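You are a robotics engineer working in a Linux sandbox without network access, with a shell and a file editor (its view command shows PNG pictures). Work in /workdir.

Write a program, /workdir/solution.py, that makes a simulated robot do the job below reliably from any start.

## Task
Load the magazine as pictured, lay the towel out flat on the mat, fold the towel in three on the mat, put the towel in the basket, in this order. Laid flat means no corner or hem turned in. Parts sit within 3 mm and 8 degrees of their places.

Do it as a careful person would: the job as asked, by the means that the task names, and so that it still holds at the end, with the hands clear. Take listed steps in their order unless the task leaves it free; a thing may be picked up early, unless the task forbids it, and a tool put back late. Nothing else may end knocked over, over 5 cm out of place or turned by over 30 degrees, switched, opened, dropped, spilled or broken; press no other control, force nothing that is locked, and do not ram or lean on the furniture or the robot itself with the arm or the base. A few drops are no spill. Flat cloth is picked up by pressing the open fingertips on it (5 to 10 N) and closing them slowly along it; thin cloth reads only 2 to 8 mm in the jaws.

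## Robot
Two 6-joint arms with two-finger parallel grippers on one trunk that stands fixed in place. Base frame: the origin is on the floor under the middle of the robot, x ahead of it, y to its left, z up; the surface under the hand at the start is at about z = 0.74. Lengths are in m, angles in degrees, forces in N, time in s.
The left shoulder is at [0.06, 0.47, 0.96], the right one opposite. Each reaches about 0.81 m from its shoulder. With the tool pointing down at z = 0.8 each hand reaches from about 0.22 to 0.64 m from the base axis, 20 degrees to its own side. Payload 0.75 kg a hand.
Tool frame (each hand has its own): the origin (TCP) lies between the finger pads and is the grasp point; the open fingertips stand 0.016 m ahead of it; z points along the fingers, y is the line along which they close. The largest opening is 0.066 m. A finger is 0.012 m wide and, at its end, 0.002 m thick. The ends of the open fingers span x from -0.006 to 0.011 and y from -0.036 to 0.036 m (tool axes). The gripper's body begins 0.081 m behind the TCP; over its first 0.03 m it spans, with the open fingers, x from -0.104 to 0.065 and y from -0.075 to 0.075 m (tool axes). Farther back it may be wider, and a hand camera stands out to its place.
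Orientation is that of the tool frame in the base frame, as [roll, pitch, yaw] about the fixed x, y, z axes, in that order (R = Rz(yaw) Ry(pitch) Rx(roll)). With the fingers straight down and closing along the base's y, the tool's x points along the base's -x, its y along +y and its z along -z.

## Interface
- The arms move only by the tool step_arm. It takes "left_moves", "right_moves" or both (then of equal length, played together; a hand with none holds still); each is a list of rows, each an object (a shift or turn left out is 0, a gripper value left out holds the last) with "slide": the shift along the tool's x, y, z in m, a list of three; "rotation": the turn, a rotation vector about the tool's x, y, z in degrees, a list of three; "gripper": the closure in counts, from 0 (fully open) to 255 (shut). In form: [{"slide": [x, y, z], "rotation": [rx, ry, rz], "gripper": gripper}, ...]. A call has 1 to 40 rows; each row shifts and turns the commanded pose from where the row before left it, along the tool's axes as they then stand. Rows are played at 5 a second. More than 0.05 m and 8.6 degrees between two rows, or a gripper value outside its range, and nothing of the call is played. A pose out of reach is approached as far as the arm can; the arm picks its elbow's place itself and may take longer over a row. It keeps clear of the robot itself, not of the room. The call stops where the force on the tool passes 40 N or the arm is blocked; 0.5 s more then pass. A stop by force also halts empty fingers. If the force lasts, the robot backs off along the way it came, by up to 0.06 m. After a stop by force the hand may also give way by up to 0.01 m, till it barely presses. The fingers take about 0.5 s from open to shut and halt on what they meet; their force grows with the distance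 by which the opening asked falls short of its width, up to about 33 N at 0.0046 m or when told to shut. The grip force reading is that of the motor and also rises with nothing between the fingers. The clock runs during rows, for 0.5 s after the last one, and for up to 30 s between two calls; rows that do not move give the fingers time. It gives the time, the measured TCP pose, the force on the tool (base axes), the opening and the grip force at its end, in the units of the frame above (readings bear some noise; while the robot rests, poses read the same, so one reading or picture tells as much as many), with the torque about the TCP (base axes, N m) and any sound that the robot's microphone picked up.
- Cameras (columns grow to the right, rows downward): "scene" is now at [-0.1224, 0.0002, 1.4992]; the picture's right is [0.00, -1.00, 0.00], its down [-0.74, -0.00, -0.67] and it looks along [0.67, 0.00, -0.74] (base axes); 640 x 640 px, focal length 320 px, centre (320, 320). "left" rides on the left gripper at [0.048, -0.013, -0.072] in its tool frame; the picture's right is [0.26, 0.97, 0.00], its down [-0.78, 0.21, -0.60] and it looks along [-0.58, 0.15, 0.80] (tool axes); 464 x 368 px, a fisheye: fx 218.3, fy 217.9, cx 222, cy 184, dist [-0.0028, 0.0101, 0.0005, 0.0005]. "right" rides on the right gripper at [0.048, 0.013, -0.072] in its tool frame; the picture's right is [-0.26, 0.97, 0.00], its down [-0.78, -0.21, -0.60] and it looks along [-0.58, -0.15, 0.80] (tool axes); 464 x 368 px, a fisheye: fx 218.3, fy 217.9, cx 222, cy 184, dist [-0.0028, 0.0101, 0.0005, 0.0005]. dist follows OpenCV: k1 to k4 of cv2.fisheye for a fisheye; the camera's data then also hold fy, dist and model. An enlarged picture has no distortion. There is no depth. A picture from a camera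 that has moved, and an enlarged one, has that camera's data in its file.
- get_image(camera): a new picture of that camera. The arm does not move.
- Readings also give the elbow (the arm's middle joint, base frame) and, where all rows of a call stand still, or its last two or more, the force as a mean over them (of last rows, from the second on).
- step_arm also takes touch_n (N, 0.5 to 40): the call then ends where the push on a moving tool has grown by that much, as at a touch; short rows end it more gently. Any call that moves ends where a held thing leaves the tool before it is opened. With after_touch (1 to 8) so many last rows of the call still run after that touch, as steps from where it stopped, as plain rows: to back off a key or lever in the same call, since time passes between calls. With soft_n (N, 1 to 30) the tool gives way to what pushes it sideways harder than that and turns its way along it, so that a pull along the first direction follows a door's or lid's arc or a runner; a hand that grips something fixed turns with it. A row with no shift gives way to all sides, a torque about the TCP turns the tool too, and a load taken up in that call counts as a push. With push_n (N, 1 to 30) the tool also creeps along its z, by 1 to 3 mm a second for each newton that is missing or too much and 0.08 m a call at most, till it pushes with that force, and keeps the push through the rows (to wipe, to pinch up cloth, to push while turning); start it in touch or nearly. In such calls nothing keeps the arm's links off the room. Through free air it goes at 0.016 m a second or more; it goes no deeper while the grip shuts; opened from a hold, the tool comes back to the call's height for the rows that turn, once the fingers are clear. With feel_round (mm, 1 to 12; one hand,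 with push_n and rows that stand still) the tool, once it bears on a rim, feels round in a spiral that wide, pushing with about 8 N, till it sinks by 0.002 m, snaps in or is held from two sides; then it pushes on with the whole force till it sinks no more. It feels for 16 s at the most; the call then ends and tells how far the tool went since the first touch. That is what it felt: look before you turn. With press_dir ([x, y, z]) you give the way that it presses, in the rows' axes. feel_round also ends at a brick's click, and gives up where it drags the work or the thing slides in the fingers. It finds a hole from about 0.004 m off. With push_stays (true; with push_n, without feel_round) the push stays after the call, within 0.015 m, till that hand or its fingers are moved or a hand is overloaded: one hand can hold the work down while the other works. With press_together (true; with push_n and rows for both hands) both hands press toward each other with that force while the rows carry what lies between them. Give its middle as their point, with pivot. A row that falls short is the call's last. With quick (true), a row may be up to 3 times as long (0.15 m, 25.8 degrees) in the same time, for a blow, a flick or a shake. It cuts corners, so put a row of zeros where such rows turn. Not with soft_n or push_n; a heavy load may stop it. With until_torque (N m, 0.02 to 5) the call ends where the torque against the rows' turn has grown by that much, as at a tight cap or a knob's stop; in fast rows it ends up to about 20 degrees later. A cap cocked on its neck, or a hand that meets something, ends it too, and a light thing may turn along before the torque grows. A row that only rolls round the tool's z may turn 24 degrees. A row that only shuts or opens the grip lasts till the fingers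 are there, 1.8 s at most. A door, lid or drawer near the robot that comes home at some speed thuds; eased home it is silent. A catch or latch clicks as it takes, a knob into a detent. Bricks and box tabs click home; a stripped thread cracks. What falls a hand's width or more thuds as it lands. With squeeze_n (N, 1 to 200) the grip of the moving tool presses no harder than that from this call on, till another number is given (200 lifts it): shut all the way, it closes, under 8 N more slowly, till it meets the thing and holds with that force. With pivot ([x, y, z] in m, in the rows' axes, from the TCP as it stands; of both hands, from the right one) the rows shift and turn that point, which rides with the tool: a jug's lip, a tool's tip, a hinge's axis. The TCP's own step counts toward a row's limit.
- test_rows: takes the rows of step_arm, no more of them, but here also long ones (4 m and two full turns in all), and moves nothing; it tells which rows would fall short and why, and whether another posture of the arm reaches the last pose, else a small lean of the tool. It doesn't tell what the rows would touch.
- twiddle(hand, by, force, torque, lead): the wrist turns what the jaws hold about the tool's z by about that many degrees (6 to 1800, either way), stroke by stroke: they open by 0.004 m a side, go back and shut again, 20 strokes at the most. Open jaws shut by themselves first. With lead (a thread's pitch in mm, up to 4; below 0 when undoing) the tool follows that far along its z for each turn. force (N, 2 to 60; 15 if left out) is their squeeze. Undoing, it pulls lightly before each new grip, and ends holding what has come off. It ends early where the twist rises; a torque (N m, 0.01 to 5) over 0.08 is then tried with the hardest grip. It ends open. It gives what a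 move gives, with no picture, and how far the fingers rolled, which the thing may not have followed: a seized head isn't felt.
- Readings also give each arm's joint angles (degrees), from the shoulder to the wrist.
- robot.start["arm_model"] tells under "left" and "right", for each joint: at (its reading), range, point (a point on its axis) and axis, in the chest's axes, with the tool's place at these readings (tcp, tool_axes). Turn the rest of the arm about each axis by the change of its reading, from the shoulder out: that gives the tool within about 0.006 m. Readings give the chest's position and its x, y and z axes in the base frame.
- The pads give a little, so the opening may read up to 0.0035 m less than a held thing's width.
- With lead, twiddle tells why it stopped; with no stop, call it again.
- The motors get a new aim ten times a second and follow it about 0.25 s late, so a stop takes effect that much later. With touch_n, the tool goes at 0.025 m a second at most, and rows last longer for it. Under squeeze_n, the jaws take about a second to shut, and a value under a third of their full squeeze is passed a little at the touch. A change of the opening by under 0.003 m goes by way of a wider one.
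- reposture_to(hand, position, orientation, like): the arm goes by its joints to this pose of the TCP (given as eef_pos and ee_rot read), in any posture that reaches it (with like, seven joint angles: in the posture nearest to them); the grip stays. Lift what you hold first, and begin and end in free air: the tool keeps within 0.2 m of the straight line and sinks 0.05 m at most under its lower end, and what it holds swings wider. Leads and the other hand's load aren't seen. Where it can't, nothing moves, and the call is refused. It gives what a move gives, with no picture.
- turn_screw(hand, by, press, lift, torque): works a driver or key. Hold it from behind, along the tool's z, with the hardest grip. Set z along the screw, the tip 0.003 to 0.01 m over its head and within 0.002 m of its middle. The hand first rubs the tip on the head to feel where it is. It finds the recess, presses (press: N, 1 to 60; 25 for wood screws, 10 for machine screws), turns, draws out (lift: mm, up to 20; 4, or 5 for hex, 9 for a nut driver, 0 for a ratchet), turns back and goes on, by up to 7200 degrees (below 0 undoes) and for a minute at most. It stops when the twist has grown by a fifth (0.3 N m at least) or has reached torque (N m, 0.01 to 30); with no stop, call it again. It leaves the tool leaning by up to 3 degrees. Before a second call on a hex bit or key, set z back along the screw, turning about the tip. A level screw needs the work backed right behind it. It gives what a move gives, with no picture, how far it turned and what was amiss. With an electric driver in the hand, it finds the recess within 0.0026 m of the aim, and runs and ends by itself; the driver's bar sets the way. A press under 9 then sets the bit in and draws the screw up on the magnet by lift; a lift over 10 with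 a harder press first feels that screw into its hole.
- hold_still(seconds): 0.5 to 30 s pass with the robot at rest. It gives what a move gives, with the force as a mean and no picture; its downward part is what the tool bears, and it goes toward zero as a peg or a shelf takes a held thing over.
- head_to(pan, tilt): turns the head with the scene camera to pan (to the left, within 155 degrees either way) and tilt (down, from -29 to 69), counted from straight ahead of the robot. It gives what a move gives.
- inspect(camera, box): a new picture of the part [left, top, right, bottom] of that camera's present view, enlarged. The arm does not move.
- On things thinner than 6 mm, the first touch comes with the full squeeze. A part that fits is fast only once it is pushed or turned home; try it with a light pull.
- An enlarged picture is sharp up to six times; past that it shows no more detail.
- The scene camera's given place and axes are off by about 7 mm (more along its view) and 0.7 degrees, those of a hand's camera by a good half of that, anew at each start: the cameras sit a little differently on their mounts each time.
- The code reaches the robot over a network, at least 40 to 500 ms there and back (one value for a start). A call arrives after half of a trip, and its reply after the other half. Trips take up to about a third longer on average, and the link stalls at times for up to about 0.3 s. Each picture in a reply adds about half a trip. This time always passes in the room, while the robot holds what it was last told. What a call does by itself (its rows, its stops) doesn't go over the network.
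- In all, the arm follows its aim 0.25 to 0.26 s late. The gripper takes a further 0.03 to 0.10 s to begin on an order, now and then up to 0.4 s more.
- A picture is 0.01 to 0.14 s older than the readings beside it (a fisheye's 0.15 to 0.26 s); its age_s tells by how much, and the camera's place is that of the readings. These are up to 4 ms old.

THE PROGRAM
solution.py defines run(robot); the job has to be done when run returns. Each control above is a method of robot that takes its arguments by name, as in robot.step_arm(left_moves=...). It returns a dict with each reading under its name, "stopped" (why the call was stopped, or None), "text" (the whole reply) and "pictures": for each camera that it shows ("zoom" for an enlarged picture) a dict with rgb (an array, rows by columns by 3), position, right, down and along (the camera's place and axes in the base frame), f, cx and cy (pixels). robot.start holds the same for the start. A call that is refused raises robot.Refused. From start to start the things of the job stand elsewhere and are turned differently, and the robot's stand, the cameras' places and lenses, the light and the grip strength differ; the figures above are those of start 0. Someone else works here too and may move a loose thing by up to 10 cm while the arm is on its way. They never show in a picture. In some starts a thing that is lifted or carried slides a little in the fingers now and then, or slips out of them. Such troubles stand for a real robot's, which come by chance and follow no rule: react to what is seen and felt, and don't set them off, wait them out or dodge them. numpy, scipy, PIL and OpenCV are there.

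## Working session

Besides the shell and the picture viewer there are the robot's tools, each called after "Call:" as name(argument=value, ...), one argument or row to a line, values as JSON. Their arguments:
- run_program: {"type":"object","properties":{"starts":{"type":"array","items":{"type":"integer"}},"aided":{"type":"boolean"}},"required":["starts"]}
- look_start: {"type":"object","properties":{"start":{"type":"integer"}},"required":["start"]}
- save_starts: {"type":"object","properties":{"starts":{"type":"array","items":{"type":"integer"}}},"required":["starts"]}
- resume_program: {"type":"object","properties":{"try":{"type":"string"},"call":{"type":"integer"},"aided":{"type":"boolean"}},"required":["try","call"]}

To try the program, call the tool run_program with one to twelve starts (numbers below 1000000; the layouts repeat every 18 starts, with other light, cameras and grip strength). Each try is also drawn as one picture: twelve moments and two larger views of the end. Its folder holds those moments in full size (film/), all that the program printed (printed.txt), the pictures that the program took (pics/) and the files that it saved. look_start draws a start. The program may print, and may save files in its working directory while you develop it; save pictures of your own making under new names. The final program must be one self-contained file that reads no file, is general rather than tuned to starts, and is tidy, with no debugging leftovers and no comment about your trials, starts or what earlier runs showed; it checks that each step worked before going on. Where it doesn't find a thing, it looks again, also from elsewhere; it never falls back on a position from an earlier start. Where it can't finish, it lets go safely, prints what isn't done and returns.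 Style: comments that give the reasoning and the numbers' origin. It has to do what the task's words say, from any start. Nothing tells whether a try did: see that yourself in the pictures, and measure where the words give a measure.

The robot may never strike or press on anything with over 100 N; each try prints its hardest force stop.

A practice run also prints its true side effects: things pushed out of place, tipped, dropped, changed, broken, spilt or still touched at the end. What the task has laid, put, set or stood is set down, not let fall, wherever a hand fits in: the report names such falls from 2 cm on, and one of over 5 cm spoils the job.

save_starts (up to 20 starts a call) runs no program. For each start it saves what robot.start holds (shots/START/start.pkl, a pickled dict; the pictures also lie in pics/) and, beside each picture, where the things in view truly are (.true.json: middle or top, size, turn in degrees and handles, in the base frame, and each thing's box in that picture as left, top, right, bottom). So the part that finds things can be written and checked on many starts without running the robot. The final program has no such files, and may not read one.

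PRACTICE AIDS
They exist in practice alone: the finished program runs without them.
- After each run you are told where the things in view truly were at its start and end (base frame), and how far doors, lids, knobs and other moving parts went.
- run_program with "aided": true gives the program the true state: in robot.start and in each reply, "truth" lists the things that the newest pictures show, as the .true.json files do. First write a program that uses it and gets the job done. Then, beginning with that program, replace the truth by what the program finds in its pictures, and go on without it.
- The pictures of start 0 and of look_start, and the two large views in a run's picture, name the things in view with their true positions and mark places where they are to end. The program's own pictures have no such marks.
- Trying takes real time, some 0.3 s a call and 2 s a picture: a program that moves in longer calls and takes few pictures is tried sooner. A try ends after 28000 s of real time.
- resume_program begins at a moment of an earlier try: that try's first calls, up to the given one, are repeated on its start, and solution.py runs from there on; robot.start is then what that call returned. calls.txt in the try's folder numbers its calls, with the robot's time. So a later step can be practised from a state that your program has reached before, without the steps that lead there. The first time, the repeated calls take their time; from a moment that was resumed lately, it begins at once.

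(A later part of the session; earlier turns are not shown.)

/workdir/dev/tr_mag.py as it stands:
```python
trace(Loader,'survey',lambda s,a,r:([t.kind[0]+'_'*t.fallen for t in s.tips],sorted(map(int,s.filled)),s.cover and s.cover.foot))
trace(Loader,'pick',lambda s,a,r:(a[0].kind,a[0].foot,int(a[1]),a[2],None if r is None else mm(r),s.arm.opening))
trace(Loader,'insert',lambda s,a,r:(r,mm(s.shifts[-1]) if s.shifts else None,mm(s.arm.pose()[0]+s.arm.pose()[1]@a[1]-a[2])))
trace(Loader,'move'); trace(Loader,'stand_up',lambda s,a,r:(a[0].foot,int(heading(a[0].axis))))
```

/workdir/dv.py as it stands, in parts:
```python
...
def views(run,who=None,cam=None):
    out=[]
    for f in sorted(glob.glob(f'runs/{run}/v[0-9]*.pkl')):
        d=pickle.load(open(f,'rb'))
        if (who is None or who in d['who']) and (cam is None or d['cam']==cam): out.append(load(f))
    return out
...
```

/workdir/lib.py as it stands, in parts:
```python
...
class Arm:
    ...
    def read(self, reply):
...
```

```bash
cd /workdir; cat src/f_towel.py src/g_hands.py
```

```text
# ----------------------------------------------------------------------------
# Seeing the towel
# ----------------------------------------------------------------------------

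TOWEL_SIDE = 0.296              # measured on the mat, laid flat
CLOTH_Z = MAT_Z + 0.002
TABLE_EDGE = 0.215              # from the mat's middle towards the robot
BLUNT = 0.0105, 112             # ripples and parallax leave a flat corner up to this short, and this wide in degrees
RED = 0.2                       # the towel's redness is about 0.5, that of all else near 0


def redness(rgb):
    r, g, b = np.moveaxis(blur(rgb, 0.7), -1, 0)
    return (r - np.maximum(g, b)) / (r + 25)


class Corner:
    """A point of the towel's outline: its angle, and the two legs with their straight lengths."""

    def __init__(self, outline, index):
        self.point, self.legs, self.lengths = outline[index], [], []
        ahead = np.roll(outline, -index, 0)
        self.sides = ahead[:330], ahead[::-1][:330]
        for side in self.sides:
            # A line through the 25 mm next to the tip, extended as far as it stays within 2.5 mm.
            length = 29
            for _ in range(3):
                middle = side[4:length].mean(0)
                leg = np.linalg.svd(side[4:length] - middle, full_matrices=False)[2][0]
                leg *= np.sign(leg @ (side[length - 1] - side[0]))
                off = np.abs(np.cross(leg, side[4:] - middle)[:, 2]) > 0.0025
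                straight = 4 + (off.argmax() if off.any() else len(off))
                length = max(straight, 29)
            self.legs.append(leg)
            self.lengths.append(straight * 0.001)
        self.angle = np.degrees(np.arccos(np.clip(self.legs[0] @ self.legs[1], -1, 1)))
        self.inward = unit(self.legs[0] + self.legs[1])
        # How far along each leg the fingers that take it keep from the tip: at least half their width and 3 mm.
        self.margins, self.pointed = (0.009, 0.009), True

    def bluntness(self):
        """Over 1 if the corner is turned in. Then its tip is wide, or stays short of where the
        two hems would meet by their course from 25 to 80 mm off it."""
        middles = [side[25:80, :2].mean(0) for side in self.sides]
        ways = [np.linalg.svd(side[25:80, :2] - middle, full_matrices=False)[2][0] for side, middle in zip(self.sides, middles)]
        along = np.linalg.lstsq(np.transpose(ways), middles[1] - middles[0], rcond=None)[0][0]
        short = norm(np.vstack(self.sides)[:, :2] - middles[0] - along * ways[0]).min()
        return max(short / BLUNT[0], (self.angle - 90) / (BLUNT[1] - 90))

    def led_by(self, way, margins=None):
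        """This corner, with the leg first that runs more nearly along `way`."""
        self.margins = margins or self.margins
        if self.legs[0] @ way < self.legs[1] @ way:
            self.legs, self.lengths = self.legs[::-1], self.lengths[::-1]
        return self

    def hem_point(self, way):
        """The hem that leaves this tip towards `way`, from 4 cm on, as if a corner were there.
        The very tip is often turned under, and says nothing of the hem's direction."""
        side, other = sorted(self.sides, key=lambda side: -side[70] @ way)
        along = unit(side[95] - side[40])
        across = np.cross(UP, along)
        self.margins = 0, 0.009
        return self.moved(side[40], [along, across * np.sign(across @ (other[70] - side[70]))])

    def moved(self, point, legs):
        """This corner as a right angle at a place where the outline has no tip."""
        self.point, self.legs, self.angle, self.inward, self.pointed = point, legs, 90, unit(sum(legs)), False
        return self


class Cloth:
    """The towel's outline on the table, as one picture shows it: a point every millimetre."""

    def __init__(self, view, centre, half, cell=0.001):
        self.view, self.plan = view, Plan(centre, half, cell)
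        plan = self.plan
        self.top = plan.draw(view, CLOTH_Z)
        red = cv2.morphologyEx((plan.draw(view, CLOTH_Z, redness(view.rgb)) > RED).astype(np.uint8), cv2.MORPH_OPEN, disc(1))
        found = outlines(red)
        self.share = cv2.contourArea(found[0]) * (plan.cell / TOWEL_SIDE) ** 2 if found else 0     # of the flat towel's area
        if self.share < 0.005:
            raise Trouble("the towel is not in sight")
        self.mask = cv2.fillPoly(np.zeros_like(red), found[:1], 1)
        self.centre = plan.points(np.argwhere(self.mask).mean(0)[::-1], CLOTH_Z)
        points = plan.points(ndimage.gaussian_filter1d(found[0].astype(float), 1.2, axis=0, mode="wrap"), CLOTH_Z)
        way = np.r_[0, np.cumsum(norm(np.diff(points, axis=0)))]
        self.outline = np.array([np.interp(np.arange(0, way[-1], 0.001), way, c) for c in points.T]).T
        # Corners are the sharpest outward bends, judged over 12 mm to either side.
        before, after = (unit(np.roll(self.outline, k, 0) - self.outline) for k in (12, -12))
        bend = np.sum(before * after, 1) - 2 * (self.depth(self.outline + 0.006 * unit(before + after)) < 0)
        peaks = (bend > np.cos(np.radians(140))) & (bend == ndimage.maximum_filter1d(bend, 25, mode="wrap"))
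        seen = view.inside(view.project(self.outline), 6) & (np.abs(self.outline - centre)[:, :2].max(1) < half - 0.005)
        self.corners = [Corner(self.outline, k) for k in np.flatnonzero(peaks & seen)]

    def depth(self, points):
        """How far points lie inside the outline; below 0 outside."""
        signed = ndimage.distance_transform_edt(self.mask) - ndimage.distance_transform_edt(1 - self.mask)
        return sample((signed * self.plan.cell).astype(np.float32), self.plan.cells(points))

    def unevenness(self, point, radius):
        """The spread of brightness on the cloth round a point. Flat cloth is evenly lit."""
        inner = cv2.erode(self.mask, disc(4)) > 0
        near = inner & (norm(self.plan.grid(CLOTH_Z) - at_height(point, CLOTH_Z)) < radius)
        return np.log(blur(self.top[..., 0], 1.5)[near] + 10).std() if near.sum() > 20 else 1.0

    def doubt(self, corner):
        """Low for a real corner: a right angle with straight legs and flat cloth inside."""
        return abs(corner.angle - 90) / 100 + 3 * self.unevenness(corner.point, 0.04) - 3 * min(*corner.lengths, 0.05)

    def box(self):
        """The smallest rectangle round the outline. Its first axis is the one that points ahead."""
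        centre, size, yaw = cv2.minAreaRect((self.outline[:, :2] * 1000).astype(np.float32))
        turns = int(round(yaw / 90))
        return Rectangle([centre[0] / 1000, centre[1] / 1000, MAT_Z], yaw - 90 * turns, np.roll(size, turns) / 1000)

    def tips(self):
        """The outline's four outermost points, as corners."""
        box = self.box()
        return [Corner(self.outline, k) for k in np.argmax(self.outline @ (box.corners() - box.centre).T, axis=0)]

    def spans(self, axis, stations):
        """Where lines along an axis of the box enter and leave the towel, as (station, low, high)."""
        outline = self.box().local(self.outline)
        cuts = [(station, outline[np.abs(outline[:, 1 - axis] - station) < 0.002, axis]) for station in stations]
        return [(station, hems.min(), hems.max()) for station, hems in cuts if len(hems)]

    def lies_flat(self, lenience=1.0):
        """Whether all of the towel shows. A turned hem takes 3 % of the area for each centimetre;
        a turned corner hardly any, but it leaves a blunt tip."""
        tips = self.tips()
        sides = norm(np.diff([tip.point for tip in tips + tips[:1]], axis=0))
        return self.share > 0.955 and sides.min() > TOWEL_SIDE - 0.022 * lenience and max(tip.bluntness() for tip in tips) < lenience

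    def only_far_hem_turned(self, lenience=1.0):
        """Whether the near corners are whole, the near half has its full width, and no more is
        missing than a flap of 5 cm."""
        if self.share < 0.83:
            return False
        widths = [high - low for _, low, high in self.spans(1, np.linspace(-0.11, 0.03, 8))]
        return min(widths) > TOWEL_SIDE - 0.02 and max(tip.bluntness() for tip in self.tips()[2:]) < lenience

    def farthest(self, measure):
        """The corner at the outline's greatest value of a measure."""
        index = int(np.argmax(measure(self.outline)))
        near = [corner for corner in self.corners if norm(corner.point - self.outline[index]) < 0.012]
        return near[0] if near else Corner(self.outline, index)


# ----------------------------------------------------------------------------
# Handling cloth
# ----------------------------------------------------------------------------

PINCH = 0.048                   # the opening that a pinch starts from; narrower ones may raise no pleat
ROCK = 3                        # degrees, more than the slope that may lie unknown under the fingers
CLOTH_THICKNESS = 0.0035        # how far over the ground the finger ends are reckoned when they bear on cloth
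STACK_STEP = 0.002              # how much higher they stand on three layers than on the bare mat
# A stroke away from the robot digs in, as its friction turns the arm down about the shoulder,
# and the same pull lifts the finger that holds the cloth. So their forces must differ widely.
STROKE_FORCE, HOLD_FORCE = 2.5, 14
FARTHEST = 0.712                # from a shoulder to a fingertip on the mat, with the hand leaned till its camera nearly touches
SHOULDER_STIFFNESS = 300        # N m per rad, from the force readings against the depth of a command


def tilted(R, towards, angle):
    """Tool axes with the fingers swung towards a level direction by so many degrees."""
    return turn(np.radians(angle) * np.cross(towards, UP)) @ R


class Grip:
    """A pinch at p with axes R. The inner finger stays in place, so that the rest of the towel
    is not pulled, and the outer one gathers the cloth. `slope` lowers the outer finger by so
    many degrees. At the edge of a stack it runs on the mat, `step` lower than the inner one,
    and so takes all layers along."""

    def __init__(self, p, R, opening, inward, slope, step):
        self.p, self.R, self.opening, self.inward, self.slope, self.step = p, R, opening, inward, slope, step

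    def pose(self, opening, rock=0):
        """The hand's pose when it has closed to an opening, or rocked onto its outer finger."""
        angle = self.slope + rock + np.degrees(self.step / max(opening, 0.014))     # a gathered stack is that thick
        inner = self.p + self.opening / 2 * self.inward + (self.step + opening * np.radians(max(rock, 0))) * UP
        opening = max(opening, 0.002)
        return inner - opening / 2 * tilted(self.inward, self.inward, angle), tilted(self.R, self.inward, angle)

    def heights(self, p, R):
        """How high the inner and the outer finger stand when the open hand is at a pose."""
        return p[2] + np.array([0.5, -0.5]) * self.opening * R[2, 1] * np.sign(R[:, 1] @ self.inward)

    def course(self):
        """The poses between which the hand moves."""
        return [self.pose(self.opening, ROCK), self.pose(self.opening, -ROCK)] + self.poses(5 if self.step else 2)[1:]

    def poses(self, count):
        return [self.pose(opening) for opening in np.linspace(self.opening, 0, count)]


class Hands:
    """Pinching, carrying, laying and wiping cloth."""

    def __init__(self, rig, room):
        self.rig, self.room, self.mat = rig, room, room.mat
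        self.left, self.right = self.arms = rig.arms
        self.grips = {}             # by the arms that hold cloth
        self.slack = {}             # how far each hand last stood over its aim in free air

    def see(self):
        """The towel as the head sees it, with the empty hands away: first found, then enlarged."""
        withdraw(self.rig, self.room, *(arm for arm in self.arms if arm not in self.grips))
        rough = Cloth(self.rig.look(), self.mat.centre * [1, 0, 1] + [0, -0.1, 0], 0.65, 0.003)
        if rough.share < 0.1:       # three layers still cover a third
            raise Trouble("the towel is not in sight")
        low, high = rough.outline.min(0), rough.outline.max(0)
        centre, half = (low + high) / 2, (high - low).max() / 2 + 0.03
        return Cloth(self.rig.look_over(centre, half), centre, half + 0.02)

    def check_unmoved(self, cloth):
        """Someone may have moved the towel while the hands were on their way."""
        plan = cloth.plan
        view = self.rig.look_over(cloth.centre, plan.size * plan.cell / 2)
        red = plan.draw(view, CLOTH_Z, redness(view.rgb)) > RED
        if np.sum(red & (cv2.dilate(cloth.mask, disc(6)) == 0)) * plan.cell ** 2 > 0.0004:
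            raise Trouble("the towel has been moved")

    # --- poses ---

    def over(self, p, R, gap=0.0, opening=0.0):
        """The pose at which the lowest corner of the finger ends is `gap` over a layer of cloth at p."""
        ground = MAT_Z if self.mat.outside(p) < 0 else TABLE_Z
        lowest = 0.006 * abs(R[2, 0]) + (opening / 2 + 0.002) * abs(R[2, 1])
        return at_height(p, ground + CLOTH_THICKNESS + lowest + gap), R

    def reaching(self, arm, p, R):
        """A pose at p with axes R, leaned away from the shoulder as far as it takes to get there."""
        R = arm.leaned_out(p, R, int(100 - np.degrees(np.arccos(np.clip(-R[2, 2], -1, 1)))))
        if R is None:
            raise OutOfReach("the %s arm cannot hold the towel there" % arm.name)
        return p, R

    def turned(self, arm, angle, p):
        """Upright axes for the way to p, with the hand turned by an angle or as far as its wrist goes."""
        here, R = arm.aim()
        old, new = heading(here - arm.shoulder), heading(p - arm.shoulder)
        return pointing(new + np.clip(wrap(yaw_of(R) - old) + old - new + angle, -145, 145))

    def stance(self, arm, plan, yaw, slack, lean, opening=0.0, beside=None):
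        """Tool axes R with level jaws that let an arm work through the poses `plan(R)`, as near to
        `yaw` and `lean` as reach and room allow. The yaw may differ by `slack` degrees; with 90,
        any will do. `beside` holds the other hand's poses, if it is to move."""
        options = [(abs(tilt - lean) + abs(off) * (0.5 if slack == 90 else 1) + flip / 9, yaw + off + flip, tilt) for tilt in range(-12, 53, 4)
                   for off in range(-slack, slack + 1, 15) for flip in ((0, 180) if slack == 90 else (0,))]
        other = self.rig.other(arm)
        beside = np.vstack([arm_shape(other, joints) for joints in ([other.solve(*pose) for pose in beside] if beside else [other.goal])])
        for _, turned, tilt in sorted(options):
            try:
                poses = plan(pointing(turned, tilt))
                poses = [raised(poses[1], 0.05), raised(poses[0], 0.05)] + poses + [raised(poses[-1], 0.035)]
                # The wrist must keep one posture, as it turns wildly where it is nearly straight.
                # 1 cm of reach is kept for corrections.
                roll, bend = np.degrees([arm.solve(p + extra * unit(p - arm.shoulder), R)[3:5] for p, R in poses for extra in (0.01, -0.01)]).T
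                if (np.abs(roll).max() < 85 and (bend * np.sign(bend[0])).min() > 10
                        and all(apart(arm_shape(arm, arm.solve(*pose)), beside) > 0.018 for pose in poses)
                        and self.room.passable(arm, arm.solve(*poses[0]), poses, opening, margin=0.003)):
                    return pointing(turned, tilt)
            except OutOfReach:
                continue
        raise OutOfReach("the %s hand cannot get at the towel" % arm.name)

    # --- motions ---

    def move(self, *stages, **options):
        """Go through stages {arm: pose}, and make sure that what was held still is."""
        paths = {arm: [stage[arm] for stage in stages] for arm in stages[0]}
        try:
            reason = self.rig.move(paths, persist=True, **options)
        except OutOfReach:          # a straight line would wind the wrist up
            reason = self.rig.move(paths, persist=True, **{**options, "swing": True})
        if reason:
            raise Trouble("a move was cut short (%s)" % reason)
        for arm in self.grips:
            if not self.holds(arm):
                raise Trouble("the towel slipped from the %s hand" % arm.name)

    def holds(self, arm):
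        """Thin cloth reads 2 to 8 mm in the jaws, and empty jaws 0."""
        return arm.opening > 0.0008

    def hover(self, arm, pose, opening):
        travel(self.rig, self.room, arm, *raised(pose, 0.05), opening, TABLE_Z + 0.11)

    def rise(self, arms):
        """Go 4 cm up, leaning further where the reach ends."""
        self.move({arm: self.reaching(arm, *raised(arm.aim(), 0.04)) for arm in arms}, speed=0.08)

    def shortfall(self, arm, force):
        """How much deeper a hand must be sent to press with this force. The force readings are
        mostly friction, but a soft arm presses by staying behind its aim."""
        p, aim = arm.pose()[0], arm.aim()[0]
        return force * norm((aim - arm.shoulder)[:2]) ** 2 / SHOULDER_STIFFNESS + self.slack[arm] - (p - aim)[2]

    def press(self, poses, forces, opening=None, start=0.008):
        """Come down on the cloth from `start` over these poses, till each hand presses with its
        force. Returns how far over the poses the aims must lie for that."""
        heights = dict.fromkeys(poses, start)
        self.move({arm: raised(pose, start) for arm, pose in poses.items()}, speed=0.08, opening=opening, rest=1)
        self.slack = {arm: np.clip((arm.pose()[0] - arm.aim()[0])[2], -0.002, 0.002) for arm in poses}
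        for _ in range(12):
            missing = {arm: self.shortfall(arm, forces[arm]) for arm in poses}
            # 4 mm over the expected top, a hand that is behind has not necessarily met anything.
            going = [arm for arm in poses if missing[arm] > (0.0007 if heights[arm] < 0.004 else -0.002)]
            if not going:
                return {arm: heights[arm] - missing[arm] for arm in poses}
            for arm in going:
                heights[arm] -= np.clip(missing[arm] + 0.001, 0.002, 0.005)
            self.move({arm: raised(pose, heights[arm]) for arm, pose in poses.items()}, speed=0.03, rest=1)
        raise Trouble("the fingers met nothing")

    def grip_for(self, p, R, opening, inward, step=0.0):
        inward = unit(at_height(R[:, 1], 0)) * np.sign(R[:, 1] @ inward)
        inner, outer = (self.over(p + sign * opening / 2 * inward, R)[0][2] for sign in (1, -1))
        return Grip(at_height(p, inner), R, opening, inward, np.degrees((inner - outer) / opening), step)

    def level(self, grips, force, start):
        """Press both finger ends of each hand on the cloth. If only the outer one bore, the cloth
        would slide away under the other; if only the inner one, it would stay flat. So the hand
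        rocks from one onto the other, and notes how high each stands. Returns as `press` does."""
        heights = self.press({arm: grip.pose(grip.opening, ROCK) for arm, grip in grips.items()}, dict.fromkeys(grips, force),
                             max(grip.opening for grip in grips.values()), start)
        first = {arm: grip.heights(*arm.pose()) for arm, grip in grips.items()}
        self.move({arm: raised(grip.pose(grip.opening, -ROCK), heights[arm]) for arm, grip in grips.items()}, rows=3, rest=1)
        for arm, grip in grips.items():
            second = grip.heights(*arm.pose())
            # Midway between the two poses the inner finger was this much too high, and the outer one that much.
            inner, outer = (first[arm] - second) * [0.5, -0.5]
            grip.slope += np.clip(np.degrees((outer - inner) / grip.opening), -ROCK, ROCK)
            heights[arm] -= np.clip(self.shortfall(arm, force), -0.003, 0.003)
        return heights

    def pinch(self, grips, force=7, start=0.008):
        """From over the cloth: press the finger ends on it, close them along it in 2 s, and lift 2 cm."""
        heights = self.level(grips, force, start)
        opening = max(grip.opening for grip in grips.values())

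        def stage(share):
            return {arm: raised(grip.pose(grip.opening * share), heights[arm]) for arm, grip in grips.items()}

        self.move(stage(1), rows=2)
        # A stack lifts the fingers as it is gathered, so the hand eases off on the way.
        for shares in np.array_split(np.linspace(0.9, 0, 10), 3 if any(grip.step for grip in grips.values()) else 1):
            self.move(*map(stage, shares), opening=opening * shares[-1], rows=1, rest=2)
            for arm in grips:
                heights[arm] += max(-self.shortfall(arm, force) - 0.001, 0)
        self.move({arm: raised(grip.pose(0), max(heights[arm], 0) + 0.02) for arm, grip in grips.items()}, speed=0.06, rest=1)
        self.grips.update({arm: grip for arm, grip in grips.items() if self.holds(arm)})
        return all(arm in self.grips for arm in grips)

    def corner_grip(self, corner, R, attempt=0):
        """The pinch with these axes that has the fingers just inside a corner, by its margins.
        Each new attempt takes more cloth."""
        opening = PINCH + 0.006 * attempt
        if abs(corner.angle - 90) < 25:
            p = corner.point + sum((abs(leg @ R[:, 1]) * opening / 2 + margin) * leg for leg, margin in zip(corner.legs, corner.margins))
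        else:
            p = corner.point + (corner.margins[0] + opening / 2) * corner.inward
        return self.grip_for(p, R, opening, corner.inward)

    def corner_stance(self, arm, corner, slack, beside=None):
        """Axes that close along a corner's first leg, with the hand facing away from its shoulder."""
        outward = heading(corner.point - arm.shoulder)
        return self.stance(arm, lambda R: self.corner_grip(corner, R, 2).course() + self.corner_grip(corner, R).poses(2),
                           outward + wrap(heading(corner.legs[0]) + 90 - outward, 180), slack, 4, PINCH, beside)

    def take(self, arm, corner, R):
        """Pinch a corner, as the hand's own camera sees it."""
        for attempt in range(3):
            grip = self.corner_grip(corner, R, attempt)
            self.hover(arm, grip.pose(grip.opening), MAX_OPENING)
            seen = Cloth(self.rig.close_up(arm, grip.p, 0.085), grip.p, 0.085)
            # A pinch that has failed may have pushed the corner along.
            near = [c.point for c in seen.corners
                    if norm(c.point - corner.point) < (0.055 if attempt else 0.025) and c.inward @ corner.inward > 0.7]
            if near and corner.pointed:
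                corner.point = min(near, key=lambda point: norm(point - corner.point))
                grip = self.corner_grip(corner, R, attempt)
            if seen.depth(grip.p) < -0.005 or abs(seen.depth(corner.point)) > (0.025 if corner.pointed else 0.04):
                raise Trouble("the towel's corner is not where it was")
            if self.pinch({arm: grip}):
                return
        raise Trouble("the %s hand got no hold of the towel" % arm.name)

    def take_anywhere(self, arm, cloth):
        """Pinch a heap that offers no corner, from a height that allows for many layers."""
        places = cloth.outline[::20] + 0.04 * unit(cloth.centre - cloth.outline[::20])
        for p in sorted(places[cloth.depth(places) > 0.02], key=lambda p: norm(p - arm.shoulder)):
            def grip(R):
                return self.grip_for(p, R, 0.056, cloth.centre - p)

            try:
                R = self.stance(arm, lambda R: grip(R).course(), heading(p - arm.shoulder), 90, 4, 0.056)
            except OutOfReach:
                continue
            self.hover(arm, raised(grip(R).pose(0.056), 0.03), MAX_OPENING)
            if self.pinch({arm: grip(R)}, start=0.03):
                return grip(R).inward
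            raise Trouble("the %s hand got no hold of the towel" % arm.name)
        raise OutOfReach("the towel is out of the %s hand's reach" % arm.name)

    def let_go(self, *arms):
        """Set the held cloth down, open the fingers and rise."""
        poses = {arm: [self.over(*arm.aim(), gap, 0.03) for gap in np.arange(0.005, 0.04, 0.004)] for arm in arms}
        self.move({arm: next((pose for pose in poses[arm] if self.room.clearance(*pose, 0.03) > 0.002), arm.aim()) for arm in arms}, speed=0.06)
        for arm in arms:
            del self.grips[arm]
        self.move({arm: arm.aim() for arm in arms}, opening=0.03, rest=2)
        self.rise(arms)

    def give_up_hold(self):
        """After a mishap: lay down whatever is held, on the mat if it hangs free."""
        held, self.grips = [arm for arm in self.grips if self.holds(arm)], {}
        for arm in self.arms:
            if arm not in held:
                self.rig.grip(arm, 0.03, 2)
        withdraw(self.rig, self.room, *(arm for arm in self.arms if arm not in held))
        for arm in held:
            p, R = arm.aim()
            if p[2] > MAT_Z + 0.1:
                p, R = at_height(self.mat.point([-0.05, 0.1 * arm.side]), p[2]), self.turned(arm, 0, self.mat.centre)
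                self.rig.go(arm, *self.reaching(arm, p, R), speed=0.12, swing=True, persist=True)
            lows = (self.reaching(arm, at_height(p, z), R) for z in np.arange(MAT_Z + 0.02, p[2], 0.02))
            low = next((pose for pose in lows if self.room.passable(arm, arm.goal, [pose], 0.03)), arm.aim())
            self.rig.go(arm, *low, speed=0.12, persist=True)
            self.rig.grip(arm, 0.03, 2)

    def recover(self, trouble):
        print("Trying again, as %s." % trouble)
        self.give_up_hold()

    def fingertips(self, ways, forces):
        """Press a fingertip of each hand, shut, on the first point of its way along the cloth.
        Returns a function that gives the stage at a share of the ways."""
        axes, beside = {}, None
        for arm in sorted(ways, key=lambda arm: -norm(ways[arm][-1] - arm.shoulder)):
            axes[arm] = self.stance(arm, lambda R: [self.over(p, R) for p in ways[arm]], heading(ways[arm][0] - arm.shoulder),
                                    90, 16, beside=beside)
            beside = [self.over(p, axes[arm], gap) for p, gap in zip(ways[arm], (0.05, 0))]
        # The hands swing in from the far side, so the one that goes nearest comes first.
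        for arm in sorted(ways, key=lambda arm: ways[arm][0][0]):
            self.hover(arm, self.over(ways[arm][0], axes[arm]), 0.0)
        heights = self.press({arm: self.over(ways[arm][0], axes[arm]) for arm in ways}, forces)
        return lambda share: {arm: self.over(start + share * (end - start), axes[arm], heights[arm]) for arm, (start, end) in ways.items()}

    def stroke(self, cloth, start, way, lengths, hold):
        """Slide a fingertip over the cloth, by the greater of two lengths or as far as its arm
        reaches, but by the lesser at least. A fingertip of the other hand holds the cloth in
        place: at `hold`, or as far to its own side of that as it must. Returns whether they could."""
        arms = sorted(self.arms, key=lambda arm: norm(start - arm.shoulder) - norm(hold - arm.shoulder))
        for shift in (0, 0.03, 0.06, 0.09):
            for arm in arms:
                other, place = self.rig.other(arm), hold - arm.side * shift * self.mat.axes[1]
                reached = [length for length in np.linspace(*lengths, 8) if norm((start + length * way - arm.shoulder)[:2]) < FARTHEST]
                if not reached or norm((place - other.shoulder)[:2]) > FARTHEST or cloth.depth(place) < 0.012:
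                    continue
                try:
                    stage = self.fingertips({arm: (start, start + reached[-1] * way), other: (place, place)},
                                            {arm: STROKE_FORCE, other: HOLD_FORCE})
                except OutOfReach:
                    withdraw(self.rig, self.room, *self.arms)
                    continue
                # After 4 cm it has caught what it is to push, and lifts off the layer below.
                stages = [stage(min(length / reached[-1], 1)) for length in (0.04, 0.05, reached[-1])]
                for later in stages[1:]:
                    later[arm] = raised(later[arm], 0.0065)
                self.move(*stages, speed=0.03, rest=2)
                self.rise(self.arms)
                return True
        return False

    def tug(self, ways):
        """Slide a fingertip of each hand from start to end, taking the cloth along.
        Cloth that is pulled too hard keeps wrinkles, so this ends once the hands fall behind."""
        stage = self.fingertips(ways, dict.fromkeys(ways, 3))

        def behind():
            return sum((arm.aim()[0] - arm.pose()[0]) @ unit(end - start) for arm, (start, end) in ways.items())

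        first, longest = behind(), max(norm(end - start) for start, end in ways.values())
        for share in np.linspace(0, 1, int(np.ceil(longest / 0.006)) + 1)[1:]:
            self.move(stage(share), speed=0.03, rest=1)
            if behind() - first > 0.016:
                break
        self.rise(ways)
```

```bash
cd /workdir; cat src/h_laundry.py
```

```text
# ----------------------------------------------------------------------------
# The towel: laying it flat, folding it and putting it away
# ----------------------------------------------------------------------------


def slope(span, drop):
    """(distance to go, height) along a run that lays hanging cloth down. The hand must go
    sideways faster than it sinks, or the cloth piles up under it; the last 3 cm pull it taut."""
    return [(0.03 + (span - 0.03) * share, drop * share) for share in (1, 0.75, 0.5, 0.25, 0)] + [(0, 0)]


class Laundry(Hands):
    """The three steps with the towel."""

    def __init__(self, rig, room):
        super().__init__(rig, room)
        self.ahead, self.across = self.mat.axes
        # The towel is to lie as central on the mat as the farther arm's reach to its far corner
        # allows. The mat has 3 cm to spare on each side.
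        arm = max(self.arms, key=lambda arm: norm(self.mat.centre - arm.shoulder))
        shift = np.clip((norm((self.mat.point([0.14, arm.side * 0.12]) - arm.shoulder)[:2]) - FARTHEST) / 1.4, 0, 0.028)
        self.place = Rectangle(self.mat.point([-shift, arm.side * min(shift, 0.022)]), self.mat.yaw, [TOWEL_SIDE] * 2)
        self.tried = []             # where heaps have shown corners that were taken in vain

    # --- with one corner in the hand ---

    def trail(self, inward):
        """Let the towel hang from the right hand, then lay it along the front of the table while
        moving to the right. The corner that hung lowest ends up trailing, in the left hand's reach.
        The hand turns so that the way `inward` from its pinch trails too, or the towel would twist."""
        arm, (p, R) = self.right, self.right.aim()
        # The lane begins short of the magazine and stays in sight beyond the trunk.
        lane, first = max(self.mat.centre[0] - 0.06, 0.36), np.clip(self.mat.centre[1] + 0.17, 0.05, 0.12)
        # Along it the arm points about 40 degrees to the left, and the wrist turns 140 from there.
        turned = pointing(40 + np.clip(wrap(yaw_of(R) + 90 - heading(inward) - 40), -140, 140))

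        def stage(q, lean):
            return {arm: self.reaching(arm, q, tilted(turned, direction(heading(q - arm.shoulder)), lean))}

        self.move({arm: self.reaching(arm, at_height(p, TABLE_Z + 0.15), pointing(yaw_of(R)))}, speed=0.15, swing=True)
        stages = [stage(np.array([lane, first - 0.46 + left, TABLE_Z + 0.02 + height]), 120 * height) for left, height in slope(0.46, 0.38)]
        self.move(stage(np.array([lane, (p[1] + first) / 2, TABLE_Z + 0.44]), 50), stages[0], speed=0.2, swing=True, rest=4)
        self.move(*stages[1:], speed=0.15, swing=True)

    def hold_true_corner(self, cloth):
        """Get a real corner into the right hand, and return the opposite one. What looks like a
        corner on a heap may be a fold; then the towel trails short, and its tip is taken instead."""
        corners = sorted(cloth.corners, key=cloth.doubt)
        for _ in range(3):
            # The jaws close across the hem that will later be stretched between the hands.
            corners = [c.led_by(np.cross(c.inward, UP)) for c in corners if all(norm(c.point - p) > 0.015 for p in self.tried)]
            try:
                corner, R = self.first_in_reach(self.right, corners)
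            except OutOfReach:
                inward = self.take_anywhere(self.right, self.see())
            else:
                self.tried.append(corner.point)
                self.take(self.right, corner, R)
                inward = corner.inward
            self.tried = []
            self.trail(inward)
            held = self.right.pose()[0]
            tip = self.see().farthest(lambda outline: norm(outline - held))
            # The diagonal is 0.42 m, of which the pinch and the lifted end take up to 9 cm.
            if norm(tip.point - held) > 0.325:
                return tip
            self.let_go(self.right)
            corners = [tip]
        raise Trouble("no corner of the towel was found")

    def first_in_reach(self, arm, corners):
        """The first corner on the table that a hand can take, with the hand's axes."""
        for corner in corners:
            if self.mat.local(corner.point)[0] > -TABLE_EDGE:
                try:
                    return corner, self.corner_stance(arm, corner, 90)
                except OutOfReach:
                    continue
        raise OutOfReach("no corner of the towel is in the %s hand's reach" % arm.name)

    # --- with two points in the hands ---

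    def pair(self, middle, height, width, axes):
        """The stage with the hands on either side of `middle`, their bodies leaned apart if need be."""
        for tilt in range(0, 41, 5):
            stage = {arm: self.reaching(arm, at_height(middle + arm.side * width / 2 * self.across, MAT_Z + height),
                                        tilted(axes[arm], -arm.side * self.across, tilt)) for arm in self.arms}
            if apart(*(arm_shape(arm, arm.solve(*pose)) for arm, pose in stage.items())) > 0.04:
                return stage
        raise OutOfReach("the hands are in each other's way")

    def hang(self, middle, drop, axes, most):
        """Lift the towel clear and draw the hands apart till it is taut, which shows in their
        falling behind. Returns their distance."""
        width = min(norm(self.left.pose()[0] - self.right.pose()[0]), most)
        self.move({arm: self.reaching(arm, at_height(arm.aim()[0], TABLE_Z + 0.12), arm.aim()[1]) for arm in self.arms}, speed=0.12)
        self.move(self.pair(middle, drop + 0.07, width, axes), speed=0.15, rest=2)
        while width < most:
            width += 0.012
            self.move(self.pair(middle, drop + 0.07, width, axes), speed=0.06, rest=1)
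            reached = norm(self.left.pose()[0] - self.right.pose()[0])
            if width - reached > 0.007:
                return reached - 0.003
        return width

    def lay(self, drop, most):
        """Lay what hangs between the hands on the mat, moving away from the robot. The hands end
        6 cm short of the far hem's place, as the 3 cm of cloth beyond their pinches are still
        turned back on top."""
        middle, end = self.place.point([-0.06, 0]), self.place.point([TOWEL_SIDE / 2 - 0.058, 0])
        # Both hands turn with the line between them, so that neither twists its corner.
        angle = heading(self.across) - heading(self.left.aim()[0] - self.right.aim()[0])
        axes = {arm: self.turned(arm, angle, middle + arm.side * 0.13 * self.across) for arm in self.arms}
        width = self.hang(middle, drop, axes, most)
        stages = [self.pair(end - left * self.ahead, 0.015 + height, width, axes)
                  for left, height in slope(min(end[0] - TRUNK_X - 0.02, drop + 0.06), drop)]
        self.move(stages[0], speed=0.15, rest=4)
        self.move(*stages[1:], speed=0.12)

    def open_out(self, cloth):
        """From any heap to a towel that lies roughly open, its near corners free.

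        Held at a corner and on the far hem 7 cm from the opposite one, the towel hangs in two
        unequal flaps. Laid down so, the longer one is on top, and shows a corner next to the first."""
        tip = self.hold_true_corner(cloth)
        self.take(self.left, *self.first_in_reach(self.left, [tip.hem_point(self.ahead)]))
        self.lay(0.24, 0.30)
        self.let_go(self.left)
        held = self.right.pose()[0]
        corner = self.see().farthest(lambda outline: -outline @ self.ahead)
        self.take(self.left, *self.first_in_reach(self.left, [corner.led_by(corner.point - held, (0.009, 0.014))]))
        self.lay(0.26, 0.29)
        self.let_go(*self.arms)

    def near_corners(self, cloth):
        """The ends {arm: corner} of a whole hem that faces the robot, or None."""
        best = 0.3, None
        for first in cloth.corners:
            for second in cloth.corners:
                hem = first.point - second.point
                beyond = direction(heading(hem) - 90)
                if (0.21 < norm(hem) < 0.315 and beyond @ self.ahead > 0.6 and (cloth.centre - first.point) @ beyond > 0.06
                        and first.inward @ hem < 0 < second.inward @ hem and min(first.inward @ beyond, second.inward @ beyond) > 0.3):
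                    doubt = (cloth.doubt(first) + cloth.doubt(second)) / 2 + 1.5 * abs(norm(hem) - TOWEL_SIDE) + 0.1 * (1 - beyond @ self.ahead)
                    if doubt < best[0]:
                        best = doubt, {self.left: first, self.right: second}
        return best[1]

    def near_tips(self, cloth):
        """The near corners {arm: corner} of a towel that lies nearly open. One that is turned in
        is taken where the outline next to it would have it."""
        box, corners = cloth.box(), dict(zip(self.arms, cloth.tips()[::-1]))
        for arm, tip in corners.items():
            if abs(tip.angle - 90) > 22:
                legs = box.axes * [[1], [-arm.side]]
                nearby = (np.vstack([side[:80] for side in tip.sides]) - tip.point) @ legs.T
                tip.moved(tip.point + nearby.min(0) @ legs, legs)
        return corners

    def lay_again(self, corners):
        """Take the near hem's ends and lay the towel anew. The pinches close across that hem:
        their pleats then run along it, and the towel hangs at its full width."""
        beyond = np.cross(corners[self.left].point - corners[self.right].point, UP)
        axes, beside = {}, [parked(self.right)]
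        for arm in self.arms:
            axes[arm] = self.corner_stance(arm, corners[arm].led_by(beyond, (0.009, 0.014)), 30, beside)
            beside = self.corner_grip(corners[arm], axes[arm]).course()
        for arm in self.arms:
            self.take(arm, corners[arm], axes[arm])
        self.lay(0.26, 0.29)
        self.let_go(*self.arms)

    def turn_out(self, cloth, done):
        """Turn out the flap that laying leaves on the far hem. One fingertip holds the towel while
        the other slides against the flap's edge; once a part has tipped over, the rest follows.
        The line is the one where most is missing, or near the middle, and not among those `done`.
        Returns whether there was one."""
        box = cloth.box()
        lines = [(far - near + 0.1 * abs(station), station, near, far)
                 for station, near, far in cloth.spans(0, np.linspace(-1, 1, 21) * (box.size[1] / 2 - 0.025))
                 if 0.012 < TOWEL_SIDE - (far - near) < 0.09 and all(abs(s - station) > 0.03 for s in done)]
        for _, station, near, far in sorted(lines):
            # The raised fold hides about 8 mm of the flap's width; the stroke begins 2 cm before its edge.
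            flap = max(TOWEL_SIDE - (far - near), 0.022) + 0.008
            done.append(station)
            if self.stroke(cloth, box.point([far - flap - 0.02, station]), box.axes[0], (0.02 + 1.3 * flap, 0.012 + 2 * flap),
                           box.point([near + 0.025, station])):
                return True
            done.pop()
        return False

    def smooth(self, cloth, done):
        """Pull the towel taut where it is narrowest, across or lengthwise, on a line that is not
        among those `done`. Returns whether there was one."""
        box = cloth.box()
        lines = [(high - low, axis, station, low, high) for axis in (0, 1)
                 for station, low, high in cloth.spans(axis, np.linspace(-1, 1, 13) * (box.size[1 - axis] / 2 - 0.018))
                 if TOWEL_SIDE - (high - low) > 0.008 and all(a != axis or abs(s - station) > 0.03 for a, s in done)]
        for _, axis, station, low, high in sorted(lines):
            middle, along = box.centre + station * box.axes[1 - axis], box.axes[axis]
            # What the whole box lacks is made up mostly on the side that is wrinkled.
            rough = np.array([cloth.unevenness(middle + 0.7 * hem * along, 0.045) for hem in (high, low)]) ** 2
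            ends = box.size[axis] / 2 + (TOWEL_SIDE - box.size[axis]) * rough / rough.sum()
            ways = [(middle + (hem - sign * 0.012) * along, middle + sign * (end - 0.008) * along)
                    for sign, hem, end in zip((1, -1), (high, low), ends)]
            done.append((axis, station))
            try:
                self.tug(dict(zip(self.arms if axis == 1 or station > 0 else self.arms[::-1], ways)))
                return True
            except OutOfReach:
                done.pop()
        return False

    def lay_flat(self):
        """Work on the towel till it is seen flat on the mat, and return it as seen."""
        layings, strokes, tugs = 0, [], []
        while layings < 24:
            cloth = self.see()
            # Each pinch leaves a slight curl, so after many layings a tip may stay some millimetres shorter.
            lenience = np.interp(layings, [5, 10], [1, 1.4])
            # The mat's edge is only 4 mm high, and a hem may reach a little over it.
            placed = self.mat.outside(cloth.outline).max() < 0.012
            flat = placed and cloth.lies_flat(lenience)
            if flat and (cloth.share > 0.98 or len(tugs) > 1):
                return cloth
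            try:
                if layings and cloth.only_far_hem_turned(lenience):
                    if not flat and len(strokes) < 3 and self.turn_out(cloth, strokes):
                        continue
                    if (placed and cloth.share > 0.94 and max(tip.bluntness() for tip in cloth.tips()) < 1.2 * lenience
                            and len(tugs) < 2 and self.smooth(cloth, tugs)):
                        continue
                if flat:
                    return cloth
                # A hem that has been held and has not opened the towel was a fold.
                corners = self.near_tips(cloth) if cloth.share > 0.78 else cloth.share > (0.62 if layings else 0.5) and self.near_corners(cloth)
                layings, strokes, tugs = layings + 1, [], []
                # What five layings by the hem have not shaken out, a fresh start may.
                if corners and layings % 6:
                    self.lay_again(corners)
                else:
                    self.open_out(cloth)
            except Trouble as trouble:
                self.recover(trouble)
        raise Trouble("the towel would not lie flat")

    # --- folding ---

    def fold(self, cloth):
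        """Fold in three like a Z, in one motion: both side hems are pinched a third from the far
        end, and that line is carried over to the near hem. The far third follows and ends on top."""
        box = cloth.box()
        ahead, third = box.axes[0], box.size[0] / 3
        radius = third - PINCH / 2
        # The hand rolls with the cloth by 25 degrees, or less where the trunk is in its way.
        roll = np.clip(450 * (box.centre[0] - box.size[0] / 2 - TRUNK_X - 0.09), 0, 25)

        def grip(arm, R):
            return self.grip_for(box.point([third / 2, arm.side * (box.size[1] / 2 - 0.018)]), R, PINCH, -ahead)

        def arc(arm, R):
            """About the first crease."""
            poses = []
            for angle in (45, 70, 90, 115, 140, 160, 180):
                p = box.point([-third / 2 + radius * np.cos(np.radians(angle)), arm.side * (box.size[1] / 2 - 0.018)])
                height = max(0.005 + radius * np.sin(np.radians(angle)), 0.02)
                poses.append(self.reaching(arm, at_height(p, MAT_Z + height), tilted(pointing(yaw_of(R), 4), ahead, roll * angle / 180)))
            return poses

        axes, beside = {}, [parked(self.right)]
        for arm in self.arms:
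            axes[arm] = self.stance(arm, lambda R: grip(arm, R).course() + arc(arm, R), box.yaw - 90 * arm.side, 30, 12, PINCH, beside)
            beside = grip(arm, axes[arm]).poses(2)
        grips = {arm: grip(arm, axes[arm]) for arm in self.arms}
        for arm in self.arms:
            self.hover(arm, grips[arm].pose(PINCH), PINCH)
        self.check_unmoved(cloth)
        if not (self.pinch(grips) or self.pinch({arm: grip(arm, axes[arm]) for arm in self.arms if arm not in self.grips})):
            raise Trouble("a side of the towel was not caught")
        arcs = {arm: arc(arm, axes[arm]) for arm in self.arms}
        self.move(*[dict(zip(arcs, poses)) for poses in zip(*arcs.values())], speed=0.08)
        self.let_go(*self.arms)

    # --- the basket ---

    def stow(self, cloth):
        """Take the strip's right end and draw it over the basket's left rim. Its tail stays in
        touch with the table, which keeps the layers together."""
        arm, box, basket = self.right, cloth.box(), self.room.basket
        across, opening = box.axes[1], 0.064
        edge = box.point([-0.008, -box.size[1] / 2])

        def grip(R):
            return self.grip_for(edge + (opening / 2 - 0.006) * across, R, opening, across, STACK_STEP)

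        R = self.stance(arm, lambda R: grip(R).course() + [raised(grip(R).pose(0), 0.1)], box.yaw, 0, 24, opening / 2)
        self.hover(arm, grip(R).pose(opening), MAX_OPENING)
        self.check_unmoved(cloth)
        if not self.pinch({arm: grip(R)}, 6):
            raise Trouble("the folded towel was not caught")
        p, held = arm.aim()
        lift = [{arm: (p + along * across + height * UP, held)} for along, height in ((-0.015, 0), (0.01, 0.04), (0.04, 0.08))]
        self.move(*lift[1:], speed=0.08, rest=1)
        # A layer that was missed still lies where the strip's near corner was, in the head's sight.
        view = self.rig.look_over(edge + 0.06 * across, 0.13)
        spots = box.point([[u - box.size[0] / 2, v - box.size[1] / 2] for u in np.arange(0.01, 0.035, 0.005) for v in np.arange(0.015, 0.06, 0.005)])
        if np.mean(sample(redness(view.rgb), view.project(spots)) > RED) > 0.15:
            self.move(*lift[1::-1], speed=0.08)
            self.let_go(arm)
            raise Trouble("the towel's lowest layer was not caught")
        turned = rot_z(np.radians(basket.yaw + 90 - box.yaw)) @ R

        def stage(u, height):
            return {arm: self.reaching(arm, at_height(basket.point([u, -0.012]), MAT_Z + height), turned)}

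        for first in np.arange(-0.24, -0.07, 0.01):
            tail = basket.point([first - 0.08, 0.06]) + 0.05 * UP
            if self.room.gap(tail[None]) > 0.01 or first > -0.17:
                try:
                    stages = [stage(first, 0.325), stage(first, 0.275), stage(0.4 * first, 0.225)]
                except OutOfReach:
                    continue
                # The wrist turns wildly where it is nearly straight.
                if all(arm.solve(*poses[arm])[4] > np.radians(20) for poses in stages):
                    break
        else:
            raise OutOfReach("the basket is too far away")
        self.move({arm: self.reaching(arm, at_height(p + 0.05 * across, MAT_Z + 0.2), R)},
                  {arm: self.reaching(arm, at_height(p + 0.05 * across + 0.04 * box.axes[0], MAT_Z + 0.34), R)}, stages[0], speed=0.12, swing=True, rest=4)
        self.move(*stages[1:], stage(0.02, 0.15), stage(0.08, 0.075), stage(0.122, 0.03), stage(0.112, 0.025), speed=0.1)
        self.let_go(arm)

    def is_folded(self, cloth):
        """Whether the towel is a strip a third as wide as it is long. The top layer's hem may
        stand up, and then seems 2 cm further away."""
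        width, length = cloth.box().size
        return 0.085 < width < 0.135 and 0.27 < length < 0.325 and cloth.share < 0.42

    def is_stowed(self):
        """Whether the towel lies at full length inside the basket's rim."""
        cloth = self.see()
        # What lies inside is seen through the rim's opening; the basket's place is good to 8 mm.
        outline = cloth.view.on_plane(cloth.view.project(cloth.outline), BASKET_RIM_Z)
        return self.room.basket.outside(outline).max() < 0.008 and cloth.box().size.max() > 0.24

    def find_basket(self):
        """The basket as it stands now."""
        for _ in range(2):
            basket = find_basket(self.rig.look())
            if basket:
                self.room.basket = basket
                return basket
        raise Trouble("the basket was not found")

    def run(self, done):
        """Do the three steps, and keep the list `done` of those that hold."""
        for _ in range(8):
            folded = "folded" in done and self.is_folded(cloth := self.see())
            if not folded:
                done.clear()
                cloth = self.lay_flat()
                done.append("flat")
            try:
                if not folded:
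                    self.fold(cloth)
                    cloth = self.see()
                    if not (self.is_folded(cloth) and self.mat.outside(cloth.outline).max() < 0.02):
                        raise Trouble("the fold came out crooked")
                    done.append("folded")
                self.find_basket()
                self.stow(cloth)
                if not self.is_stowed():
                    done.remove("folded")
                    raise Trouble("the towel does not lie well in the basket")
                done.append("stowed")
                return
            except Trouble as trouble:
                self.recover(trouble)
        raise Trouble("the towel would not be folded and put away")
```

```bash
cd /workdir; cp -r src src_052; cat mkwhole.sh; cat ed.py; cat > t61.py <<'E'
from dv import *
run='052_start37'
V=views(run)
for v in V: print(v.n,v.cam,v.who,v.rgb.shape)
print(open('runs/'+run+'/printed.txt').read())
E
python3 t61.py; cat dev/tr_tow.py | head -70
```

```text
#!/bin/bash
cd /workdir; sed 's/^def run(robot)/def main(robot)/' src/z_main.py > dev/whole.py
cat >> dev/whole.py <<'EOT'
_cal=calibrate
def calibrate(rig):
    mat=_cal(rig); dump_state(rig,mat)
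    if 'truth' in rig.robot.start: rig.tshift=mat.centre-[x for x in rig.robot.start['truth'] if x['name']=='mat'][0]['top']
    return mat
EOT
./build.sh dev/tr_mag.py dev/tr_tow.py dev/whole.py
def sub(f,*pairs):
    f=f if '/' in f else 'src/'+f
    s=open(f).read()
    for a,b in zip(pairs[::2],pairs[1::2]):
        assert s.count(a)==1,(f,a,s.count(a)); s=s.replace(a,b)
    open(f,'w').write(s)
1 scene ['run', 'main', 'calibrate', 'calibrate', 'calibrate_head', 'look'] (640, 640, 3)
2 scene ['calibrate', 'calibrate', 'calibrate_head', 'look_over', 'look_at', 'enlarge'] (640, 640, 3)
3 scene ['run', 'main', 'calibrate', 'calibrate', 'calibrate_head', 'look'] (640, 640, 3)
4 left ['main', 'calibrate', 'calibrate', 'calibrate_arm', 'sight', 'look'] (368, 464, 3)
5 left ['run', 'main', 'calibrate', 'calibrate', 'calibrate_arm', 'enlarge'] (464, 464, 3)
6 left ['run', 'main', 'calibrate', 'calibrate', 'calibrate_arm', 'enlarge'] (464, 464, 3)
7 left ['main', 'calibrate', 'calibrate', 'calibrate_arm', 'sight', 'look'] (368, 464, 3)
8 left ['main', 'calibrate', 'calibrate', 'calibrate_arm', 'sight', 'look'] (368, 464, 3)
9 left ['main', 'calibrate', 'calibrate', 'calibrate_arm', 'sight', 'look'] (368, 464, 3)
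10 left ['main', 'calibrate', 'calibrate', 'calibrate_arm', 'sight', 'look'] (368, 464, 3)
11 left ['main', 'calibrate', 'calibrate', 'calibrate_arm', 'sight', 'look'] (368, 464, 3)
12 left ['main', 'calibrate', 'calibrate', 'calibrate_arm', 'sight', 'look'] (368, 464, 3)
13 left ['main', 'calibrate', 'calibrate', 'calibrate_arm', 'sight', 'look'] (368, 464, 3)
14 left ['main', 'calibrate', 'calibrate', 'calibrate_arm', 'sight', 'look'] (368, 464, 3)
Giving up, as the left arm could not be calibrated.
Not done: load the magazine; lay the towel flat; fold the towel in three; put the towel in the basket.
wall 66

def cs(c): return '(%d,%d) %d° %d/%d'%(*c.point[:2]*1e3,c.angle,*np.array(c.lengths)*1e3)
def _pn(s,a,r):
    return '; '.join('%s at %s close %d lean %d open %d -> %.1f slope %.1f'%(arm.name,mm(g.p[:2]),heading(g.inward),np.degrees(np.arccos(-g.R[2,2])),g.opening*1e3,arm.opening*1e3,g.slope) for arm,g in a[0].items())
trace(Hands,'pinch',_pn)
def _see(s,a,r):
    tt(); b=r.box(); return 'area %.2f box %s %s %.0f '%(r.share,mm(b.centre[:2]),mm(b.size),b.yaw)+(' | '.join(cs(c) for c in r.tips())+' blunt %s clean %s flat %s out %.0f'%(np.round([c.bluntness() for c in r.tips()],1),r.only_far_hem_turned(),r.lies_flat(),s.mat.outside(r.outline).max()*1e3) if r.share>0.7 else ' | '.join(cs(c)+' d%.2f'%r.doubt(c) for c in r.corners))
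trace(Hands,'see',_see)
trace(Hands,'tug',lambda s,a,r:(tt(),[[mm(p[:2]) for p in x] for x in a[0].values()],r)[1:])
trace(Hands,'press',lambda s,a,r:[(k.name[0],mm(h),mm((k.pose()[0]-k.aim()[0])[2]),k.force[2]) for k,h in r.items()])
def _peek(s): s.rig.look_at([s.left.pose()[0]+[0,0.08,0.03],s.right.pose()[0]-[0,0.08,0.36]]); tt('hanging')
def _hang(s,a,r):
    _peek(s); return mm(r)
trace(Laundry,'hang',_hang)
def enter(cls,name):
    f=getattr(cls,name)
    def g(s,*a,**k):
        log('[%.0f #%d v%d]'%(_RIG[0].reply['time_s'],_RIG[0].robot.n,_N[0]),'STEP',name)
        if name in ('open_out','lay_again') and _RIG[0].reply['time_s']>LIMIT: raise SystemError('limit')
        try: return f(s,*a,**k)
        except Trouble as e:
            import traceback; log('TROUBLE',repr(e),[f.name for f in traceback.extract_tb(e.__traceback__)][1:]); raise
    setattr(cls,name,g)
LIMIT=1700
for n_ in ('open_out','lay_again','turn_out','smooth','fold','stow'): enter(Laundry,n_)
def tt(tag=''):
    rig=_RIG[0]; c,o=towel_truth(rig) if hasattr(rig,'truth') and hasattr(rig,'tshift') else (None,None)
    if c is not None: log('[%.0f #%d v%d]'%(rig.reply['time_s'],rig.robot.n,_N[0]),tag,'truth',((c-[0,0,0.744])*1000).round().astype(int).tolist(),o)

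_m0=Hands.move
def _mv(s,*a,**k):
    import sys; f=sys._getframe(1); who=f.f_code.co_name
    r=_m0(s,*a,**k)
    if who=='pinch' and 'rows' in k and any(g.step for g in f.f_locals['grips'].values()):
        log('  close',[(x.name[0],mm(x.opening),mm(x.pose()[0]-x.aim()[0]),x.force) for x in a[0]])
    if who=='pinch' and 'rows' not in k and any(g.step for g in f.f_locals['grips'].values()): s.rig.close_up(s.right,s.right.pose()[0],0.08)
    return r
Hands.move=_mv

trace(Laundry,'is_stowed'); trace(Laundry,'is_folded')
```

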